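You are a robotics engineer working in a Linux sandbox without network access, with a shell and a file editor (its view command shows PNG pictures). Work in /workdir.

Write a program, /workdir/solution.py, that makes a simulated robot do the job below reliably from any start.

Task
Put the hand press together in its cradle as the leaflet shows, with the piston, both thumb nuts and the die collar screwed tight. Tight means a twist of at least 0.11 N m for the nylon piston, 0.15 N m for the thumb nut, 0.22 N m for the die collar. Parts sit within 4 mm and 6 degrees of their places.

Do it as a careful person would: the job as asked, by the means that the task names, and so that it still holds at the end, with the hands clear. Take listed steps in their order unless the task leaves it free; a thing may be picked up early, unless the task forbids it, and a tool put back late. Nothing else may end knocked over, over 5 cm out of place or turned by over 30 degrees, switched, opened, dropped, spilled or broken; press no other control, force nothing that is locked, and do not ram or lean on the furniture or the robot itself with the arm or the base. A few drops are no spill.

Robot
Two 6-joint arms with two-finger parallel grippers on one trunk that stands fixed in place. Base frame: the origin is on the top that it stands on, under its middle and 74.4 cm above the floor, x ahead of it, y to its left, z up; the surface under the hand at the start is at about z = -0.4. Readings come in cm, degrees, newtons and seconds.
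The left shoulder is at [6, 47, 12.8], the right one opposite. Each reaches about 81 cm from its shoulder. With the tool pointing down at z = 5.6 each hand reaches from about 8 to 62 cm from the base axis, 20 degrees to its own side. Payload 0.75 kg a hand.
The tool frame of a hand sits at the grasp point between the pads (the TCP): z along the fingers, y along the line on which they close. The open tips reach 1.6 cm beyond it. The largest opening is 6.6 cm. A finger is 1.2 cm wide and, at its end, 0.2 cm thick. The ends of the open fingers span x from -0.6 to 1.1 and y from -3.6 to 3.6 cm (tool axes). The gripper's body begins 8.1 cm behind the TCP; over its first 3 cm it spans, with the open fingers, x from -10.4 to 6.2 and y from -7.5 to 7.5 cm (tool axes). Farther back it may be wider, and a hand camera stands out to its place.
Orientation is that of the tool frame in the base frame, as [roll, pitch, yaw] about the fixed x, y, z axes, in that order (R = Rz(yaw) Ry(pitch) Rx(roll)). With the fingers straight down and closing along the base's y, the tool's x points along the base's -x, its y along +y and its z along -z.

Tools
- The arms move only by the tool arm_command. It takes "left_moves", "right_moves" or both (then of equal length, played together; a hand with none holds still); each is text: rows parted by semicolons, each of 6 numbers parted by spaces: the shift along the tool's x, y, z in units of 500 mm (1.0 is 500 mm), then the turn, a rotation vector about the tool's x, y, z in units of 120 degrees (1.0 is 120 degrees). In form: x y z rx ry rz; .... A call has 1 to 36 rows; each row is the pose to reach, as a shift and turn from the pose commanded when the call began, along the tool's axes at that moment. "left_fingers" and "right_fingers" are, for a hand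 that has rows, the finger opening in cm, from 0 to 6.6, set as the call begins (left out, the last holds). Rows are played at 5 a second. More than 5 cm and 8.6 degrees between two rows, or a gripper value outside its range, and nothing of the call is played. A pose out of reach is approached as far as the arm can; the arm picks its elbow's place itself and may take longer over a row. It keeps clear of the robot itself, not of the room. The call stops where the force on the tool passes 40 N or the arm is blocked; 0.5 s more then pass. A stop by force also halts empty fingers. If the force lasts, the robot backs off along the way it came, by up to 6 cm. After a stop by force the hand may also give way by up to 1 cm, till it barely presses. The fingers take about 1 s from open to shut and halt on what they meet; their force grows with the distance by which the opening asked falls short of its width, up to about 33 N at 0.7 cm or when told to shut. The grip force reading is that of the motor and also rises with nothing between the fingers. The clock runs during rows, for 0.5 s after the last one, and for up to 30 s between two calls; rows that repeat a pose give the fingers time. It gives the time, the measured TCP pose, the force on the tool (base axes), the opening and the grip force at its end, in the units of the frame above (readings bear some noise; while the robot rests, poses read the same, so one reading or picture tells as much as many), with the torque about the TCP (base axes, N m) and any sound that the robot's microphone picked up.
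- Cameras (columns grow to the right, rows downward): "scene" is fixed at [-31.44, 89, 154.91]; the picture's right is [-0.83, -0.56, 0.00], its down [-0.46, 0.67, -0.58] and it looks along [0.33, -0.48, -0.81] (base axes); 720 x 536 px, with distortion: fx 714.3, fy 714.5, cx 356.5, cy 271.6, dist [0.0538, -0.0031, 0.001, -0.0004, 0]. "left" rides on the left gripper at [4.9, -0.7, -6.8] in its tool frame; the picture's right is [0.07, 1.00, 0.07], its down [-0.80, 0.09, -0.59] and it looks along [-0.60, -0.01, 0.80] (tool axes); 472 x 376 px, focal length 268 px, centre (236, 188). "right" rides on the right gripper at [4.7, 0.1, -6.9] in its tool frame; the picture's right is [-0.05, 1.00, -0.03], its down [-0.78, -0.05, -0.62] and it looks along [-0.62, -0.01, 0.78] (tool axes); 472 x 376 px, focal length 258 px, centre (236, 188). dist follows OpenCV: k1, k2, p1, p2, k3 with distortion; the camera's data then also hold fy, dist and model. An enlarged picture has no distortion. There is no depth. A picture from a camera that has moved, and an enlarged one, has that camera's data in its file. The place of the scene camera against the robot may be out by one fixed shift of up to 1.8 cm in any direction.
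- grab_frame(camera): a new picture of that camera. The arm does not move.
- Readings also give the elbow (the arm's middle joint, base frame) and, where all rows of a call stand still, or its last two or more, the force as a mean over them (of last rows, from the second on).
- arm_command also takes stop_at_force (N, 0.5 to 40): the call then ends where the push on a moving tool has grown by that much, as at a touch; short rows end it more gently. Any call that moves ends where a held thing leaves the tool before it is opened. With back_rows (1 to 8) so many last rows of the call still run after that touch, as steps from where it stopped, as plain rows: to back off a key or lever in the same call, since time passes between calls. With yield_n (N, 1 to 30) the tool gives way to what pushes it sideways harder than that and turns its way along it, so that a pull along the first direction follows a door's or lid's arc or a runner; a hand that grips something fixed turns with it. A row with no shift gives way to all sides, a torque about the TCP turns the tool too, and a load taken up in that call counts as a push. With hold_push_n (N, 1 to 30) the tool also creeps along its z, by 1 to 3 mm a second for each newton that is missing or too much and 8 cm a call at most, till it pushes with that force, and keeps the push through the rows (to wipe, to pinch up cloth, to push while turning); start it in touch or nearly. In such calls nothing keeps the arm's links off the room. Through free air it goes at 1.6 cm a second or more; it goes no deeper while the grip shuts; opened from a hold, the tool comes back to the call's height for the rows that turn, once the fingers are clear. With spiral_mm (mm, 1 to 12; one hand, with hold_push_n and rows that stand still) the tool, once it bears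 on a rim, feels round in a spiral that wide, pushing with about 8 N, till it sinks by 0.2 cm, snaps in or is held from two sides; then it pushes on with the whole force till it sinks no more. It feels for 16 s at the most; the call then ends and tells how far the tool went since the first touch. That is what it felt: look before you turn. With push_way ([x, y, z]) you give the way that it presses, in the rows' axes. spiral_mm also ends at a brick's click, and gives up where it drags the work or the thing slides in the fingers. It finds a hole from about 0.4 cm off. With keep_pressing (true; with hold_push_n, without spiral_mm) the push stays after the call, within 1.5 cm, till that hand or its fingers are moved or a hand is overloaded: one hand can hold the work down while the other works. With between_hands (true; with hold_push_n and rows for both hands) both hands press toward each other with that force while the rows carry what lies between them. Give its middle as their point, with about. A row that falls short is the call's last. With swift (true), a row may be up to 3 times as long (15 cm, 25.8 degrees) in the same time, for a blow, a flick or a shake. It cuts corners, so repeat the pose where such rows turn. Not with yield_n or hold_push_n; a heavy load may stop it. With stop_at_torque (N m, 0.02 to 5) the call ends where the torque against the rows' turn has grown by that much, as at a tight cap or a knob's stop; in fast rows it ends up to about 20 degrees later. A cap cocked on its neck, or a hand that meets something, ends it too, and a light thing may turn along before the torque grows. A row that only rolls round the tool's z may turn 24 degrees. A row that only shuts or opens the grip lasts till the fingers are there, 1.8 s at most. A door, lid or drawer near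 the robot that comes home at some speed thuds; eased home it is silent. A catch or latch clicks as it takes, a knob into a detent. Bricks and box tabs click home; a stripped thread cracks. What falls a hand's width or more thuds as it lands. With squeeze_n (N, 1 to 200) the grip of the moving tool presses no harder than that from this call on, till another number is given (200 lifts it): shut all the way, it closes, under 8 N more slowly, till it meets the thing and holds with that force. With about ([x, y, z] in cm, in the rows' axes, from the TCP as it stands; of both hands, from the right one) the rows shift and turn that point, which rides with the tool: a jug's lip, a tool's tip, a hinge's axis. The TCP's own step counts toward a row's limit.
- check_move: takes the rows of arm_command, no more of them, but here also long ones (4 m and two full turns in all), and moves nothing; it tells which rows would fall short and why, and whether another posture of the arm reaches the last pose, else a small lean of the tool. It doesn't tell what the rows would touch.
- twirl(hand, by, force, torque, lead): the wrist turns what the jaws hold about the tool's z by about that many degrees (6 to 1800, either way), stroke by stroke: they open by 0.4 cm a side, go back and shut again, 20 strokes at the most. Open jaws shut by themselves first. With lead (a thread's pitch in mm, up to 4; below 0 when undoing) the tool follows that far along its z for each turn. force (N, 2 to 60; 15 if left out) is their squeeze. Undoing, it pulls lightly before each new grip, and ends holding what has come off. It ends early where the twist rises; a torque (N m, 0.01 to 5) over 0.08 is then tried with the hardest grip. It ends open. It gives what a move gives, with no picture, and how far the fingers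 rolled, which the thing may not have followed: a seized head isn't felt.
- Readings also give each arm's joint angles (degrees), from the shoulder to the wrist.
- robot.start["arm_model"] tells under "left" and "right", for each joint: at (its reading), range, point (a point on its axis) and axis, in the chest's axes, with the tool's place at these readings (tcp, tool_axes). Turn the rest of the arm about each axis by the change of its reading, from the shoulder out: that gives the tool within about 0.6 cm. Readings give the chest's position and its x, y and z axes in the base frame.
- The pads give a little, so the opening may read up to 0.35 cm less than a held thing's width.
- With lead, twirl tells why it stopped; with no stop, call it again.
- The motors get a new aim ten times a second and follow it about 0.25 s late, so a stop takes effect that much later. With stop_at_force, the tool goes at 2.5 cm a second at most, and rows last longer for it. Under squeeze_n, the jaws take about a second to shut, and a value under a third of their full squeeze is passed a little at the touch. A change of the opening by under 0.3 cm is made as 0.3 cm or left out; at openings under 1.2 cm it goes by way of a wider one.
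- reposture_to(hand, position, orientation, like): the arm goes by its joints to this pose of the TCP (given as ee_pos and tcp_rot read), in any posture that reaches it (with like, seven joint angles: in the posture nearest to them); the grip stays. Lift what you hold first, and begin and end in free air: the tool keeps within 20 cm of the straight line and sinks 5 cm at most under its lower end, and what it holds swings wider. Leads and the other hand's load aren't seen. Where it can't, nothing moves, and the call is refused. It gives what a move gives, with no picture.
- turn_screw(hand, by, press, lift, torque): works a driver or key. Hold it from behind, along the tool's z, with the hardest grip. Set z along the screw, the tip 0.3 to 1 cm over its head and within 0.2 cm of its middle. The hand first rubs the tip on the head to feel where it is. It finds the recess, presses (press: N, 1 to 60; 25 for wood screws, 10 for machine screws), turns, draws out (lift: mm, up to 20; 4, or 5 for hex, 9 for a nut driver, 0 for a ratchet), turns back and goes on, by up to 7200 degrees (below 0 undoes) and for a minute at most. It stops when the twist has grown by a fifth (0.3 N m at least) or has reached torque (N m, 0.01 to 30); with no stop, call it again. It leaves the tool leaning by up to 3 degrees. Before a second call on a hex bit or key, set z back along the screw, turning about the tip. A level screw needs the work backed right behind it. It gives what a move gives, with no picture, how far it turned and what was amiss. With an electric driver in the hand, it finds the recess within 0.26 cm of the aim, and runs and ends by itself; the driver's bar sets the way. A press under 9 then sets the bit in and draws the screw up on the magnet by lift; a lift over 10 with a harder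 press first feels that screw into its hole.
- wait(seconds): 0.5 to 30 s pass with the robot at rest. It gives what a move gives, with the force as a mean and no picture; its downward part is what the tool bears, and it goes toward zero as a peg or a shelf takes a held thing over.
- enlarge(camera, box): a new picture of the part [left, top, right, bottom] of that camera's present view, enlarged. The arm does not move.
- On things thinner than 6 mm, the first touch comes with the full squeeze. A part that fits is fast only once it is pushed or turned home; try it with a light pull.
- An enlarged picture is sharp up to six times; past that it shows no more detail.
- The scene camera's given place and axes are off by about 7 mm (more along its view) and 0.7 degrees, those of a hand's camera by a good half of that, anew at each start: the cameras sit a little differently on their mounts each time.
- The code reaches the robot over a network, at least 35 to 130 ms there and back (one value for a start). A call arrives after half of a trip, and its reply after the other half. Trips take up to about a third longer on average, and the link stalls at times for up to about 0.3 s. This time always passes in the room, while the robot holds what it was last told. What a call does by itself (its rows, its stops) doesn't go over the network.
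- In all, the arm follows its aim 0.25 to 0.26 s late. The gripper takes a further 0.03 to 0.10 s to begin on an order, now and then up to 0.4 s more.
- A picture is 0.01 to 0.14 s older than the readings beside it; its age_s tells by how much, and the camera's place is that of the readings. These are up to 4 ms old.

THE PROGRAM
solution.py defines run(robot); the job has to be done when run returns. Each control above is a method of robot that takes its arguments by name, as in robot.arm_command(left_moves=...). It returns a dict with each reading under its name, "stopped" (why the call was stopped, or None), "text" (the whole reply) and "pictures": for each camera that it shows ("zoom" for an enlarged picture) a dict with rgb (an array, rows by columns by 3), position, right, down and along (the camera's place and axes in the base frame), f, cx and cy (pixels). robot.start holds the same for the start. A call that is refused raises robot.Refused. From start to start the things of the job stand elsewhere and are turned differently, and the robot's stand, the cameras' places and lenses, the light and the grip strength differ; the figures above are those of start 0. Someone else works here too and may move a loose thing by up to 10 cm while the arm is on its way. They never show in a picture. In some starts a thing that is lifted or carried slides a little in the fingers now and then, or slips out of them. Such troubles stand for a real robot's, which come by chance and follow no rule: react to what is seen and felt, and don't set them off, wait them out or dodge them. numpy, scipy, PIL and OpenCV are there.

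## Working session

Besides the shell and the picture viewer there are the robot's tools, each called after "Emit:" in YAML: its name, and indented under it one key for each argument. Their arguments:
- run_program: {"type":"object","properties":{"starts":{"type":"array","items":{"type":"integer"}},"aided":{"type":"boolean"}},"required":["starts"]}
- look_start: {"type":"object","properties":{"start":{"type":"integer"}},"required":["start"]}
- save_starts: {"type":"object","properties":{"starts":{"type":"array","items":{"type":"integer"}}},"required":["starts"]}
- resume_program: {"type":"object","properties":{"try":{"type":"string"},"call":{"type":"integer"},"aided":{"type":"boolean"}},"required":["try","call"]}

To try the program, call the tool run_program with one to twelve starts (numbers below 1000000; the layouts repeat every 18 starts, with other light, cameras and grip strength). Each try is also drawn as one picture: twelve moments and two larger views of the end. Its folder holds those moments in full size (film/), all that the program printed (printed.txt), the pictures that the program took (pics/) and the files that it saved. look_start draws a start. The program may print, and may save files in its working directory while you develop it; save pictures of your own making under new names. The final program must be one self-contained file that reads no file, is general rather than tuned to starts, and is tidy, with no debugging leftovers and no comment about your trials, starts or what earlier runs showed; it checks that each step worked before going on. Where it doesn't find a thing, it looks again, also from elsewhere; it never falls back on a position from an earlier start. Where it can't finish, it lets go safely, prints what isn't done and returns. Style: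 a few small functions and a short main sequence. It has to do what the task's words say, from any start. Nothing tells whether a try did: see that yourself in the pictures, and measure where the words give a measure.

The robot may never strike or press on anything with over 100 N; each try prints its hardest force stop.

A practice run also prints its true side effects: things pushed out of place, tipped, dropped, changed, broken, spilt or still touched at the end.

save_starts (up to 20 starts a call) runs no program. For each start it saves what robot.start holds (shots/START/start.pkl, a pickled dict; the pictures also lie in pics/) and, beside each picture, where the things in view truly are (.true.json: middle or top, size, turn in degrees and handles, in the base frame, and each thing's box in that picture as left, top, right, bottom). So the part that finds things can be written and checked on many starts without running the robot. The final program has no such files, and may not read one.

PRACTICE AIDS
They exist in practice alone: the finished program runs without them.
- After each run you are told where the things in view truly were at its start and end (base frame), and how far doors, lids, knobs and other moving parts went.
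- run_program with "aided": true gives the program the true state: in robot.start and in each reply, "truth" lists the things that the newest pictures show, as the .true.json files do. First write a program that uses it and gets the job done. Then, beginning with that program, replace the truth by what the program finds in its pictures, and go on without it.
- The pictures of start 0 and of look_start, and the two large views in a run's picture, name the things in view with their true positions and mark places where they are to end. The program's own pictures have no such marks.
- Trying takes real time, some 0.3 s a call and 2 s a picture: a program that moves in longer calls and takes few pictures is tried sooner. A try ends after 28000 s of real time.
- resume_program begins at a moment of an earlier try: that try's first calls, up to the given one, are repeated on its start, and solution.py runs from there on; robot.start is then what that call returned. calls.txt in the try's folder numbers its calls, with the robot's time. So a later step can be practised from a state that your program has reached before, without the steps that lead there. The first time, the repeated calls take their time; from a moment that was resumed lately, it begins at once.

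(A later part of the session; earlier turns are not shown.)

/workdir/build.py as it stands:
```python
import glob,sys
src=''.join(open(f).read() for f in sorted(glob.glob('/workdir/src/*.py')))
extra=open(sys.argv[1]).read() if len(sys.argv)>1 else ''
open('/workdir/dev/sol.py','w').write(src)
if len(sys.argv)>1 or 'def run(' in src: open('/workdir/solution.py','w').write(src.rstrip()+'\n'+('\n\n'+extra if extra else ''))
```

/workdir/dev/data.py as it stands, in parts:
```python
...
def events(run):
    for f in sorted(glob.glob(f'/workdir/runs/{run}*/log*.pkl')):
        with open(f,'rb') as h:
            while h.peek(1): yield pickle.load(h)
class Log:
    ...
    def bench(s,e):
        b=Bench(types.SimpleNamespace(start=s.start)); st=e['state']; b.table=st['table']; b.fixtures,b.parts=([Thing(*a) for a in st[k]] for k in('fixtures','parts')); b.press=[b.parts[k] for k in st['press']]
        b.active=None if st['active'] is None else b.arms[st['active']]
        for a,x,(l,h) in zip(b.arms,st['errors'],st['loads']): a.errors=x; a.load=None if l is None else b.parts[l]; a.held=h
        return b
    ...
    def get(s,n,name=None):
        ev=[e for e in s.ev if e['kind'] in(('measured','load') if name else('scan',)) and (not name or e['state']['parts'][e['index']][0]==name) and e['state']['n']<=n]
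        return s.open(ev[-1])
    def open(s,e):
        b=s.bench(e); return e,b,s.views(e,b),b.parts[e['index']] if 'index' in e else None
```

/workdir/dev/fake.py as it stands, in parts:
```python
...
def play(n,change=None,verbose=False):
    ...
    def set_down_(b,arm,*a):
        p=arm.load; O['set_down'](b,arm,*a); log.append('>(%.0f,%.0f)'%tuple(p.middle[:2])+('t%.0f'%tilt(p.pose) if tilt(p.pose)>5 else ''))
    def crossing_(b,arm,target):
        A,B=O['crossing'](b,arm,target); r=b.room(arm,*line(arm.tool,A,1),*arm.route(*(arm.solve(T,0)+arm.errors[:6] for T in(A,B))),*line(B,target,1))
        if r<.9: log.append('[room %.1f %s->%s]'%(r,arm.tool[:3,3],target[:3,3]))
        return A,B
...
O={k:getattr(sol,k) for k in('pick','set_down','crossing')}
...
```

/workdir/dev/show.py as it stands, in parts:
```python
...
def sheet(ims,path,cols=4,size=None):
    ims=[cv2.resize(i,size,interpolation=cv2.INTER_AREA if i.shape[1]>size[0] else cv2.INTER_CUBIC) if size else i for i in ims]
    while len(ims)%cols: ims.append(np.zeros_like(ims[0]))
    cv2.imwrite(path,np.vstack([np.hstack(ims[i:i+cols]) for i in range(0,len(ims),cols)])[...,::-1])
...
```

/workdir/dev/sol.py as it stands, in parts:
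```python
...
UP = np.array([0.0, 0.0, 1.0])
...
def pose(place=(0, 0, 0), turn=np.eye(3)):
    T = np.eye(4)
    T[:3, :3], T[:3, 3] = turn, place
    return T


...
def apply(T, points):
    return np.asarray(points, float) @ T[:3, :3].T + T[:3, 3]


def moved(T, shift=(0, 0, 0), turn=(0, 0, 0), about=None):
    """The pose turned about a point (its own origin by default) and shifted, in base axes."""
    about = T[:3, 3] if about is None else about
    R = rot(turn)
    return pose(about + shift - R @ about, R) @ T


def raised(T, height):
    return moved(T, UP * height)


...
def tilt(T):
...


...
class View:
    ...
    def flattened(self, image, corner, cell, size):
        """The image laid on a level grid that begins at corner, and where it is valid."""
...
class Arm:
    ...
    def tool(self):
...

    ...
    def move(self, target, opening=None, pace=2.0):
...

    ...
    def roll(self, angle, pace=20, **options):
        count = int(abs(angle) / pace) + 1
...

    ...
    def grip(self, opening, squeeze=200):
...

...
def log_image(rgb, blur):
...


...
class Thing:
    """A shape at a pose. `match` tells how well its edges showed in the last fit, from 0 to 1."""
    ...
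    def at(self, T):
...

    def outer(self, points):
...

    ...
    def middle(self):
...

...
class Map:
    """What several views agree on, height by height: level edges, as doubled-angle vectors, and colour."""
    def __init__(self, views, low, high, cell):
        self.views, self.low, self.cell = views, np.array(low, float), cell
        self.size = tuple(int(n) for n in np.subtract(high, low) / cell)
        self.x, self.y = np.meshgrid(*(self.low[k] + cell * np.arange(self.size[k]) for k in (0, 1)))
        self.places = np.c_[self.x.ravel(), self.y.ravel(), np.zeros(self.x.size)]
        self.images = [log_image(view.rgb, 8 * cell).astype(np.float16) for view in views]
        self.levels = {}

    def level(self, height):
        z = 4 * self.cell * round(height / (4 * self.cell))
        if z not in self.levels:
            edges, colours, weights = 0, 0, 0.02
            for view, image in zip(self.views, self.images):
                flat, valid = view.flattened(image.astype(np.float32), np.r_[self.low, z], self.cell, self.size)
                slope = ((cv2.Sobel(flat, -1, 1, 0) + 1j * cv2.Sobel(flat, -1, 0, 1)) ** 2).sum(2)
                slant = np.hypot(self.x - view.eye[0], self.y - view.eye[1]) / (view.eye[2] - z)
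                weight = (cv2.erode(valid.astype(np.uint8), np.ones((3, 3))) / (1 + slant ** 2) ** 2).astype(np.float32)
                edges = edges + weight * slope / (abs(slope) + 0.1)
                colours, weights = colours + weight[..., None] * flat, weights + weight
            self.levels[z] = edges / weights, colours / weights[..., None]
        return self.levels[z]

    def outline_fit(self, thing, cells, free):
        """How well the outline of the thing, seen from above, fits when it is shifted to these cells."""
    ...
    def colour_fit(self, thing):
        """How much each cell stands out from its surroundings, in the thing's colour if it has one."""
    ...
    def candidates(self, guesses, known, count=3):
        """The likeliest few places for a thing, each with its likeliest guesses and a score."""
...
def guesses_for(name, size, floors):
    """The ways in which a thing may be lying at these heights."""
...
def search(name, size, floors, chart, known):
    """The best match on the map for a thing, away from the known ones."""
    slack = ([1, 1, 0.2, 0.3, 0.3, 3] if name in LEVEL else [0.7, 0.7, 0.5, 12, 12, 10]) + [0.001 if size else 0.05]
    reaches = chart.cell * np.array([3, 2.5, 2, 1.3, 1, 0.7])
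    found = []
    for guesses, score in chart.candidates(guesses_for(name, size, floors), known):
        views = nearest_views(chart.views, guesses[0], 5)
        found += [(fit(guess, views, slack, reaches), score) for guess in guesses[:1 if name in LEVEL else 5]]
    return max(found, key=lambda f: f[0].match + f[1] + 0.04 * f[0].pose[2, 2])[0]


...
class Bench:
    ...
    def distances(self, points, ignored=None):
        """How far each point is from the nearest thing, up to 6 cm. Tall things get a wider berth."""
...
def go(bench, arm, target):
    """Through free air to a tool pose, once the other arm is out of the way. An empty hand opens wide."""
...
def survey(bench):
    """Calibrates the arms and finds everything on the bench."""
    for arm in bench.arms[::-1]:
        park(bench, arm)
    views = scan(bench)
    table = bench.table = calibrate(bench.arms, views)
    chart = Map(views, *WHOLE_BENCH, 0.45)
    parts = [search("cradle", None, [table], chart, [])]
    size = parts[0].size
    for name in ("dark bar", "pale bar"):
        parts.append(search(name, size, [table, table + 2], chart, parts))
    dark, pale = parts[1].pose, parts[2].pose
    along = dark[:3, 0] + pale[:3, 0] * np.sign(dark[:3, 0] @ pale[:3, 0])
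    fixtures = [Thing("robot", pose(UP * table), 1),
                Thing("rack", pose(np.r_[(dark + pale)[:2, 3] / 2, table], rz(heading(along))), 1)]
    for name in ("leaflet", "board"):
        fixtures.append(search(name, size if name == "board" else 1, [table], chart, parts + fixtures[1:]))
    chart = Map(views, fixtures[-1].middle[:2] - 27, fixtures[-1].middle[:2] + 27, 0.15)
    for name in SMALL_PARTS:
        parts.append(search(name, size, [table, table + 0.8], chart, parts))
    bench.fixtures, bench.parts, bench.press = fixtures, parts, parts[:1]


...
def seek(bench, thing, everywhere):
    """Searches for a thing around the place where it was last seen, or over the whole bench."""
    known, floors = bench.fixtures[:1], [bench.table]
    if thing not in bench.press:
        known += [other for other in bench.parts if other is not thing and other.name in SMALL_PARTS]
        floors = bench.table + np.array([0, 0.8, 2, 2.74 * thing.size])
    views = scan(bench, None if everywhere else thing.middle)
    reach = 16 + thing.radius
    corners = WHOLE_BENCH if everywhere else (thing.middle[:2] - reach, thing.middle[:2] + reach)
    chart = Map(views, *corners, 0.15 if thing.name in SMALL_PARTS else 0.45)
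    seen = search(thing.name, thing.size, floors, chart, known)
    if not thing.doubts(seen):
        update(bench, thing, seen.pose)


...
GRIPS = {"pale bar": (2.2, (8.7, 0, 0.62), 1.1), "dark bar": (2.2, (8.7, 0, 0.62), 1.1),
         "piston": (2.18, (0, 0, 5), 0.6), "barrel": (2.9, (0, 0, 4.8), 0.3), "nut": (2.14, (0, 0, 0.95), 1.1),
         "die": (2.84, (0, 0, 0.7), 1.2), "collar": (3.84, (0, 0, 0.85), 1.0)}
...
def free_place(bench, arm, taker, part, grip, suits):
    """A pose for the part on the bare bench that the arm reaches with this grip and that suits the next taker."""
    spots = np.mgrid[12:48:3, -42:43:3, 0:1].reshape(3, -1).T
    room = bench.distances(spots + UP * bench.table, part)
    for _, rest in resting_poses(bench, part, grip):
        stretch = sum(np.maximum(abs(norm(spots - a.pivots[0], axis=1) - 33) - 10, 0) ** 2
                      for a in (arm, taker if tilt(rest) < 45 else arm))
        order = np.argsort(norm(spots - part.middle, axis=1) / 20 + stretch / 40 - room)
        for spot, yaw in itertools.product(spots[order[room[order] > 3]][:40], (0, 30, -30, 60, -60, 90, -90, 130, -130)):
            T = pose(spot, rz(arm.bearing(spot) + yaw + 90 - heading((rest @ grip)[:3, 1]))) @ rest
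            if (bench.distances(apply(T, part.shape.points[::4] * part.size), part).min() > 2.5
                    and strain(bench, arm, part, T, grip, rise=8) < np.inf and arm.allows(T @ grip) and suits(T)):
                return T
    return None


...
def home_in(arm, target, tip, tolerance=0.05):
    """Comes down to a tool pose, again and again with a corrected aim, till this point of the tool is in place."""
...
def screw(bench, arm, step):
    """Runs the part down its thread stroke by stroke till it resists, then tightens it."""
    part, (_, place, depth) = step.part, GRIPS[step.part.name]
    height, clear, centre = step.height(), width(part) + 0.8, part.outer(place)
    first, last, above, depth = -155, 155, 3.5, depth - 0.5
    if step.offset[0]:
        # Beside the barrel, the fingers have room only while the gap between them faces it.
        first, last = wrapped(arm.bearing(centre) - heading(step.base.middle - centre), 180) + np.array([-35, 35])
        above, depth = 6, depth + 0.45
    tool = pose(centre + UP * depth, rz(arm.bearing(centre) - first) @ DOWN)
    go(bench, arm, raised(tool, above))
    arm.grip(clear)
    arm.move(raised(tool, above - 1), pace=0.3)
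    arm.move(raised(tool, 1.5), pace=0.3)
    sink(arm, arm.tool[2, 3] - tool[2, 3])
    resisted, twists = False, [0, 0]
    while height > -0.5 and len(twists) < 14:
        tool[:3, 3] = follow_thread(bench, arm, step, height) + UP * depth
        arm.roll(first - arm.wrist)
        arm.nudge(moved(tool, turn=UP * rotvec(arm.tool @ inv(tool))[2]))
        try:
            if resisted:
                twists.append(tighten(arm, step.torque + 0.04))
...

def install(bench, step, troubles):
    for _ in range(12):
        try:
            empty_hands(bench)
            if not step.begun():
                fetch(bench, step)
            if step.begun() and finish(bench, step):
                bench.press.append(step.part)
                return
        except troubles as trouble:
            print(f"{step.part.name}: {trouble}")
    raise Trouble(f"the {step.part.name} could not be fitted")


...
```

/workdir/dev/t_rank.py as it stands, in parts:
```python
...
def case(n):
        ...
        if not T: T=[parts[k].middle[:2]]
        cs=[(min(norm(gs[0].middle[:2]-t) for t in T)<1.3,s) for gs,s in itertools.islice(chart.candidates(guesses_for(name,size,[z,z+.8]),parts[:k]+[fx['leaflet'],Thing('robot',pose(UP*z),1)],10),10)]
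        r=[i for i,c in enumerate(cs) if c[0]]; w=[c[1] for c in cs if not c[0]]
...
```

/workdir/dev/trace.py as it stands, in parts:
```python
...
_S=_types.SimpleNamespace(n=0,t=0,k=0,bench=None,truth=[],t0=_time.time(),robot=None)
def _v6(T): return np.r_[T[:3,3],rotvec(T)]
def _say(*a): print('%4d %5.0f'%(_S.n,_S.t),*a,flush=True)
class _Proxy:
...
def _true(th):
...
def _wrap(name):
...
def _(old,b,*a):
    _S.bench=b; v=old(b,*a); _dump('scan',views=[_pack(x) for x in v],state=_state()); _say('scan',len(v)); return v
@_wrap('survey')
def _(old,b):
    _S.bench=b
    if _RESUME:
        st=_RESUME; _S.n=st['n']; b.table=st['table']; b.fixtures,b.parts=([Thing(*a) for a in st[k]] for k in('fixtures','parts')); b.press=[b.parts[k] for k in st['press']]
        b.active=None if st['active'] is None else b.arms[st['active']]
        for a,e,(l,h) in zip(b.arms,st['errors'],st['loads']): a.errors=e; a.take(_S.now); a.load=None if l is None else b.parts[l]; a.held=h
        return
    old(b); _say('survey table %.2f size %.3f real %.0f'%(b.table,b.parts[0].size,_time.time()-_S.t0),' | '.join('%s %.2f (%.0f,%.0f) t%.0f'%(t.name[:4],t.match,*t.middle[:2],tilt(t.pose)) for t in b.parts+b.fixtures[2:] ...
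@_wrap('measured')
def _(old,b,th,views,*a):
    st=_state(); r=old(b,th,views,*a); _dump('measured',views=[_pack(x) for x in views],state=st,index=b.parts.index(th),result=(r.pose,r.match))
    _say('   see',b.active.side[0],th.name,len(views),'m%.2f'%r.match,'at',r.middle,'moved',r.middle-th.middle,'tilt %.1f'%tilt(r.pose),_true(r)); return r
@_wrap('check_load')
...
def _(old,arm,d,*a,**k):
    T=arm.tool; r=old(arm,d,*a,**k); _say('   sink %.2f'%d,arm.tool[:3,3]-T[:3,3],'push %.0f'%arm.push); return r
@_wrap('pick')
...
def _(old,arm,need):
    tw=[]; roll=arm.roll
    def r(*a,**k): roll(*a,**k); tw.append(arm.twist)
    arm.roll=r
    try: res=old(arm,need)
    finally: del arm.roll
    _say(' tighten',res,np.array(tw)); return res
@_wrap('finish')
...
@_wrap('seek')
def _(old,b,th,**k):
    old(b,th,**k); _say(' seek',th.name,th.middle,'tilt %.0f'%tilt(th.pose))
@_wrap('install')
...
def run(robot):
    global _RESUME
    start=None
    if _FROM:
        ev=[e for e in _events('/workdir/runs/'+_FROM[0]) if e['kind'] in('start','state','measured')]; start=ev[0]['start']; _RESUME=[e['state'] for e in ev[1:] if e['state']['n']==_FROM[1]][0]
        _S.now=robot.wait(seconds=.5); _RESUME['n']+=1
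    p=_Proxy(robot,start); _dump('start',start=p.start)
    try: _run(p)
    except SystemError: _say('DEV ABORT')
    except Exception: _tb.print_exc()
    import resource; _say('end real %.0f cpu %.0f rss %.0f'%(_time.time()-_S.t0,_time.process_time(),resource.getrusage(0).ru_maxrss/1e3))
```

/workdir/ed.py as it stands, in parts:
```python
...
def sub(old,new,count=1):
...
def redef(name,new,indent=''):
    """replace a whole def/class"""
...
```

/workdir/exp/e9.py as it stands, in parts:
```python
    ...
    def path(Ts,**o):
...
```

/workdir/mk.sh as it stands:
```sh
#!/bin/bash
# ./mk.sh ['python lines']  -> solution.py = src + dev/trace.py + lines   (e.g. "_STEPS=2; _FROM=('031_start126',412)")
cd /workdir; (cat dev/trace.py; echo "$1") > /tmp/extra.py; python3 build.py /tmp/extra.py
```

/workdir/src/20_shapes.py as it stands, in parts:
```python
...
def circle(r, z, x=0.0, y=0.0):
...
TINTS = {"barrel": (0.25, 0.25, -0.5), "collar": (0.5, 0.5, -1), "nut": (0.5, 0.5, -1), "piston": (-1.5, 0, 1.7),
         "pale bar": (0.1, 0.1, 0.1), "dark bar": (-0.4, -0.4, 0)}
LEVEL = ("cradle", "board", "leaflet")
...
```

```bash
cd /workdir/dev; cat > q6.py <<'E'
from t_rank import *
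views,z,parts,fx=case(152); c=fx['board'].middle[:2]; chart=Map(views,c-27,c+27,.15); size=parts[0].size
G=guesses_for('die',size,[z,z+.8]); col=chart.colour_fit(G[0]).reshape(chart.size[::-1]); E,C=chart.level(z+1)
im=cv2.resize(np.clip(np.exp(C)-12,0,255).astype(np.uint8),None,fx=1,fy=1)
for gs,score in chart.candidates(G,parts[:-1]+[fx['leaflet'],Thing('robot',pose(UP*z),1)],10):
    u=((gs[0].middle[:2]-chart.low)/.15).astype(int); print(gs[0].middle,'%.2f'%score,'col %.2f'%col[u[1],u[0]],tilt(gs[0].pose).round()); cv2.circle(im,tuple(map(int,u)),8,(0,255,255))
cells=np.arange(360*360); free=np.ones((360,360),bool); S=np.array([chart.outline_fit(g,cells,free) for g in G]).max(0).reshape(360,360)
u=((np.array([44.8,-14.1])-chart.low)/.15).astype(int); print('true',col[u[1],u[0]],S[u[1]-4:u[1]+5,u[0]-4:u[0]+5].max())
sheet([im,cv2.cvtColor(np.clip(col*800,0,255).astype(np.uint8),8),cv2.cvtColor(np.clip(S*500,0,255).astype(np.uint8),8)],'/tmp/a.png',3)
E
python3 q6.py
```

```text
[ 25.27 -39.13   1.32] 0.46 col 0.36 90.0
[47.17 -0.73  2.12] 0.40 col 0.24 90.0
[ 10.27 -36.73   1.18] 0.42 col 0.36 55.0
[ 29.77 -38.53   1.98] 0.42 col 0.36 55.0
[47.17 -2.23  2.12] 0.37 col 0.22 90.0
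[ 26.77 -39.13   1.32] 0.41 col 0.30 90.0
[25.72 -7.93  1.98] 0.41 col 0.32 55.0
[47.17 -4.03  2.12] 0.35 col 0.19 90.0
[46.57  0.77  2.12] 0.34 col 0.18 90.0
[47.17 -5.53  2.12] 0.34 col 0.17 90.0
true 0.11142162 0.35148913
```

View /tmp/a.png

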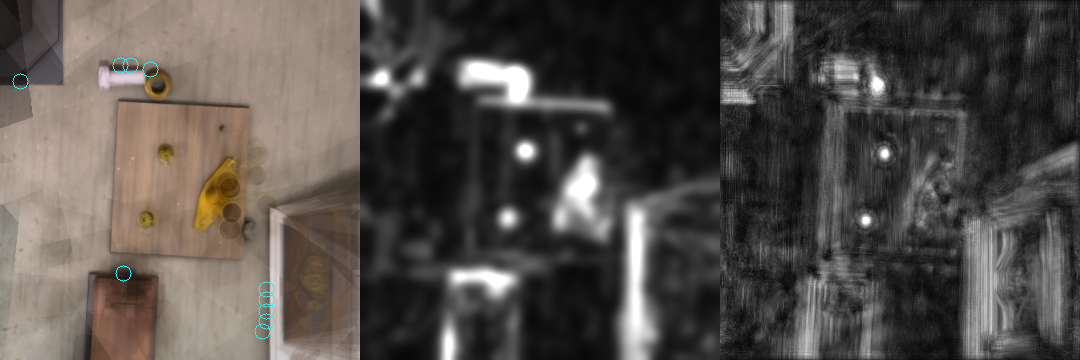

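```bash
cd /workdir && cat > /tmp/e5.py <<'E'
from ed import *
redef('colour_fit','''
    def colour_fit(self, thing, free):
        """How much each cell stands out from its surroundings: in the thing's colour, or else as a spot."""
        colour = self.level(thing.middle[2])[1]
        colour = (colour - cv2.medianBlur((45 * colour).astype(np.uint8), 45) / 45) * free[..., None]
        if thing.name != "die":
            return cv2.GaussianBlur(colour @ TINTS.get(thing.name, (0, 0, 0)), (0, 0), 5).ravel()
        contrast = cv2.GaussianBlur(norm(colour, axis=2), (0, 0), 5)
        beside = [np.roll(contrast, step, (0, 1)) + np.roll(contrast, -step, (0, 1))
                  for step in (18 * circle(1, 0)[:14, :2]).astype(int)]
        return (2 * contrast - np.max(beside, axis=0)).ravel()
''','    ')
redef('candidates','''
    def candidates(self, guesses, known):
        """Places for a thing, the likeliest first, each with its likeliest guesses and a score."""
        taken = np.zeros(self.size[::-1], np.uint8)
        for outline in (other.outer(piece)[:, :2] for other in known for piece in other.shape.pieces):
            cv2.fillConvexPoly(taken, cv2.convexHull(((outline - self.low) / self.cell).astype(np.int32)), 1)
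        free = cv2.dilate(taken, np.ones((5, 5))) == 0
        colour = self.colour_fit(guesses[0], free) - taken.ravel()
        cells = np.flatnonzero(colour >= np.sort(colour)[-30000:][0])
        colour, places = np.minimum(colour[cells], 0.3), self.places[cells]
        scores = np.array([self.outline_fit(guess, cells, free) + colour for guess in guesses], np.float32)
        peaks = scores.max(0)
        while peaks.max() > -1:
            best = peaks.argmax()
            distance = norm(places - places[best], axis=1) / self.cell
            local, spots = scores[:, distance < 4], places[distance < 4]
            yield [guesses[k].at(moved(guesses[k].pose, spots[local[k].argmax()]))
                   for k in np.argsort(-local.max(1))[:5]], (colour[best] + local.max()) / 2
            peaks[distance < 10] = -1
''','    ')
sub('''    for guesses, score in chart.candidates(guesses_for(name, size, floors), known):
''','''    for count, (guesses, score) in zip(range(30), chart.candidates(guesses_for(name, size, floors), known)):
        if count >= 3 and (name in LEVEL or max(thing.match for thing, _ in found) > 0.58):
            break
''')
E
python3 /tmp/e5.py; python3 build.py; cd dev; sed -i 's/,1)\],10),10)/,1)]),30)/' t_rank.py;  export OMP_NUM_THREADS=1; (python3 t_rank.py 152 144 145 > /tmp/a.txt 2>&1 & python3 t_rank.py 146 154 160 > /tmp/b.txt 2>&1; wait); cat /tmp/a.txt /tmp/b.txt
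```

```text
152 barr 0 .51/.37 | pist 0 .63/.31 | coll 0 .59/.51 | nut 0 .72/.20 | nut 0 .72/.20 | die 1 .43/.46
144 barr 0 .52/.41 | pist 0 .66/.54 | coll 0 .59/.58 | nut 0 .75/.29 | nut 0 .75/.29 | die 0 .67/.55
145 barr 0 .47/.36 | pist 0 .67/.59 | coll 0 .57/.54 | nut 0 .75/.24 | nut 0 .71/.24 | die 0 .67/.51
146 barr 0 .62/.43 | pist 0 .66/.50 | coll 0 .72/.52 | nut 0 .75/.52 | nut 0 .71/.52 | die 1 .50/.53
154 barr 0 .63/.41 | pist 0 .42/.45 | coll 0 .75/.51 | nut 0 .74/.43 | nut 0 .56/.38 | die 0 .65/.52
160 barr 0 .48/.34 | pist 0 .66/.57 | coll 0 .70/.55 | nut 0 .74/.21 | nut 0 .68/.21 | die 0 .65/.47
```

```bash
cd /workdir && cat > /tmp/e6.py <<'E'
from ed import *
sub("self.images = [log_image(view.rgb, 8 * cell).astype(np.float16) for view in views]",
    "self.images = [cv2.convertScaleAbs(log_image(view.rgb, 8 * cell), alpha=80, beta=-196) for view in views]")
sub("view.flattened(image.astype(np.float32), np.r_[self.low, z], self.cell, self.size)\n",
    "view.flattened(image, np.r_[self.low, z], self.cell, self.size)\n                flat = flat / np.float32(80)\n")
sub("(45 * colour).astype(np.uint8), 45) / 45)","(80 * colour).astype(np.uint8), 45) / 80)")
sub("[table, table + 0.8], chart, parts))","[table, table + 0.8], chart, parts + fixtures[::2]))")
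sub("known, floors = bench.fixtures[:1], [bench.table]","known, floors = bench.fixtures[::2], [bench.table]")
sub('''        order = np.argsort(norm(spots - part.middle, axis=1) / 20 + stretch / 40 - room)
''','''        order = np.argsort(norm(spots - part.middle, axis=1) / 20 + stretch / 40 + used - room)
''')
sub('''    room = bench.distances(spots + UP * bench.table, part)
''','''    room = bench.distances(spots + UP * bench.table, part)
    used = sum(norm((spots - tried[:3, 3])[:, :2], axis=1) < 5 for tried in bench.grips_tried)
''')
sub('''def install(bench, step, troubles):
''','''def install(bench, step, troubles):
    bench.grips_tried = []
''')
# fake floor
sub("p=arm.load; O['set_down'](b,arm,*a);","p=arm.load; O['set_down'](b,arm,*a); p.pose=raised(p.pose,b.table-p.bottom);")
sub("if r<.9:","if r<.6:")
# trace
sub("def _say(*a): print('%4d %5.0f'%(_S.n,_S.t),*a,flush=True)",
"""import builtins as _bi, fcntl as _fc, ctypes as _ct, gc as _gc
def _say(*a): _bi.print('%4d %5.0f'%(_S.n,_S.t),*a,flush=True,file=open('trace.txt','a'))
def print(*a): _bi.print(_S.n,*[str(x)[:130] for x in a]); _say('!!',*a)
def _lock():
    if not _S.lock: _S.lock=open('/tmp/lock%d'%(_os.getpid()%2),'w'); _fc.flock(_S.lock,_fc.LOCK_EX)
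def _unlock():
    _gc.collect(); _ct.CDLL('libc.so.6').malloc_trim(0)
    if _S.lock: _S.lock.close(); _S.lock=None
_S.lock=None; cv2.setNumThreads(1)""")
sub("_say('scan',len(v)); return v","_say('scan',len(v)); _unlock(); _lock(); return v")
sub("    old(b); _say('survey table","    old(b); _unlock(); _say('survey table")
sub("""def _(old,b,th,**k):
    old(b,th,**k); _say(' seek',th.name,th.middle,'tilt %.0f'%tilt(th.pose))""","""def _(old,b,th,*a):
    old(b,th,*a); _unlock(); _say(' seek',th.name,th.middle,'tilt %.0f'%tilt(th.pose),'m%.2f'%_S.found.match,_S.found.middle,_true(th))
@_wrap('search')
def _(old,*a):
    _S.found=old(*a); return _S.found
@_wrap('stir')
def _(old,arm):
    T=arm.tool; old(arm); _say('   stir',arm.tool[:3,3]-T[:3,3],'push %.0f'%arm.push)
@_wrap('follow_thread')
def _(old,b,arm,step,h):
    _S.quiet=True
    try: return old(b,arm,step,h)
    finally:
        _S.quiet=False; p=GRIPS[step.part.name][1]; _say('      stroke h%.2f m%.2f'%(h,_S.seen.match),_S.seen.outer(p),apply(inv(arm.tool),_S.seen.outer(p)),'w%.0f'%arm.wrist)
_S.quiet=False""")
sub("""    _say('   see',b.active""","""    _S.seen=r
    if _S.quiet: return r
    _say('   see',b.active""")
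sub("_say(' tighten',res,np.array(tw))","_say(' tighten %.2f'%res,np.array(tw))")
sub("_say('   sink %.2f'%d,","_say('   sink %.2f'%d,r,")
sub("    except SystemError: _say('DEV ABORT')","    except SystemError: print('DEV ABORT')")
sub("    import resource; _say(","    import resource; print(")
E
python3 /tmp/e6.py; python3 build.py; cd dev; python3 fake.py 12 9 | cut -c1-200; cat > t_survey.py <<'E'
from data import *
import sol,resource
for run in sys.argv[1:]:
    ev=events(run); L=Log.__new__(Log); L.start=next(ev)['start']; e=next(x for x in ev if x['kind']=='scan'); b=L.bench(e); views=L.views(e,b)
    sol.scan=lambda b:views; sol.park=lambda *a:0; t=time.time(); sol.survey(b)
    print(run,'%.0f s'%(time.time()-t),'rss %.0f'%(resource.getrusage(0).ru_maxrss/1e3),' '.join('%s %.2f t%.0f'%(t.name[:4],t.match,tilt(t.pose)) for t in b.parts+b.fixtures[2:]).replace('0.','.'),flush=True)
E
export OMP_NUM_THREADS=1; (python3 t_survey.py 038_start152 038_start144 038_start145 031_start126 > /tmp/a.txt 2>&1 & python3 t_survey.py 038_start146 038_start154 038_start160 031_start130 031_start136 > /tmp/b.txt 2>&1; wait); cat /tmp/a.txt /tmp/b.txt
```

```text
L12 t1083 c564+5 cpu17 L:pale R:pist/90 >(18,-30)t90 R:pist/65 >(18,-24) R:pist R:barr >(15,-0) L:barr L:dark R:nut R:nut >(15,-0) L:nut R:die R:coll >(15,-0) L:coll s3.3 OK
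L9 t1177 c636+0 cpu21 L:pale R:pist/90 >(45,-42)t90 R:pist/65 >(12,-6) L:pist R:barr >(12,-3) L:barr L:dark R:nut R:nut >(12,-3) L:nut R:die >(12,-3) L:die s3.2 R:coll >(12,-3) L:coll s3.2 OK
038_start152 49 s rss 456 crad .66 t0 dark .67 t0 pale .74 t1 barr .73 t0 pist .70 t95 coll .74 t1 nut .77 t2 nut .68 t1 die .44 t54 leaf .57 t1 boar .67 t1
038_start144 50 s rss 458 crad .70 t0 dark .81 t1 pale .71 t1 barr .82 t13 pist .84 t96 coll .81 t1 nut .83 t3 nut .78 t3 die .77 t1 leaf .69 t1 boar .72 t0
038_start145 48 s rss 459 crad .64 t0 dark .75 t1 pale .77 t0 barr .73 t0 pist .79 t96 coll .73 t19 nut .78 t2 nut .78 t1 die .74 t2 leaf .62 t0 boar .69 t0
031_start126 46 s rss 459 crad .68 t0 dark .80 t1 pale .80 t1 barr .70 t13 pist .71 t95 coll .73 t2 nut .71 t1 nut .66 t6 die .63 t3 leaf .76 t0 boar .64 t0
038_start146 45 s rss 454 crad .62 t1 dark .66 t1 pale .83 t0 barr .74 t0 pist .78 t96 coll .74 t1 nut .76 t4 nut .72 t4 die .68 t2 leaf .75 t0 boar .66 t0
038_start154 47 s rss 458 crad .79 t0 dark .80 t1 pale .74 t0 barr .79 t0 pist .80 t104 coll .83 t1 nut .80 t1 nut .65 t37 die .80 t1 leaf .61 t0 boar .71 t0
038_start160 52 s rss 460 crad .63 t0 dark .78 t0 pale .68 t1 barr .77 t0 pist .77 t96 coll .59 t0 nut .67 t4 nut .70 t0 die .65 t0 leaf .74 t0 boar .60 t0
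031_start130 45 s rss 460 crad .71 t0 dark .67 t0 pale .71 t0 barr .75 t0 pist .84 t95 coll .84 t3 nut .74 t1 nut .73 t4 die .71 t2 leaf .84 t0 boar .70 t0
031_start136 42 s rss 460 crad .78 t0 dark .79 t1 pale .76 t0 barr .74 t0 pist .76 t104 coll .80 t1 nut .75 t0 nut .62 t39 die .75 t2 leaf .64 t0 boar .64 t0
```

```bash
cd /workdir && cat > /tmp/e7.py <<'E'
from ed import *
sub("first, last, above, depth = -155, 155, 3.5, depth - 0.5","first, last, depth = -155, 155, depth - 0.5")
sub("above, depth = 6, depth + 0.45","depth += 0.45")
sub('''    go(bench, arm, raised(tool, above))
    arm.grip(clear)
    arm.move(raised(tool, above - 1), pace=0.3)
    arm.move(raised(tool, 1.5), pace=0.3)
''','''    go(bench, arm, raised(tool, 5.5))
    arm.grip(clear)
    home_in(arm, raised(tool, 3.8), UP, 0.12)
''')
E
python3 /tmp/e7.py; python3 - <<'E'
import sys; sys.path.insert(0,'/workdir/dev')
from data import *
for r in ('038_start144','038_start145','038_start146','038_start152','038_start154','038_start160'):
    for e in events(r):
        if e['kind']=='call' and e['reply']['stopped']: print(r[-3:],e['n'],e['where'],e['reply']['stopped'][30:60],e['reply'][e['side']+'_opening'])
E
./mk.sh "_TRIES=8"; cd dev; python3 fake.py 15
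```

```text
144 1029 ['install', 'finish', 'screw', 'roll']  the held thing left the tool; 1.14
145 458 ['empty_hands', 'set_down', 'go', 'travel'] : the held thing left the tool 0.0
145 746 ['find', 'inspect', 'go', 'travel'] : the force on the tool passed 6.6
146 288 ['pick', 'withdraw', 'move', 'follow']  the held thing left the tool; 0.0
146 459 ['stage', 'set_down', 'sink', 'follow']  the force on the tool passed  2.01
146 1921 ['tighten', 'twist', 'r', 'roll']  the held thing left the tool; 0.0
146 1990 ['screw', 'settle', 'move', 'follow']  the force on the tool passed  4.45
152 462 ['install', 'finish', 'screw', 'roll']  the held thing left the tool; 0.43
160 455 ['install', 'finish', 'screw', 'roll']  the held thing left the tool; 1.63
160 1491 ['install', 'finish', 'screw', 'roll']  the held thing left the tool; 1.68
160 1498 ['install', 'finish', 'screw', 'roll']  the held thing left the tool; 1.59
160 3539 ['set_down', 'go', 'move', 'follow'] the held thing left the tool;  0.0
L15 t869 c469+5 cpu11 L:pale R:pist/45 s4.1 >(15,-27) R:pist R:barr L:dark R:nut R:nut R:die R:coll OK
```

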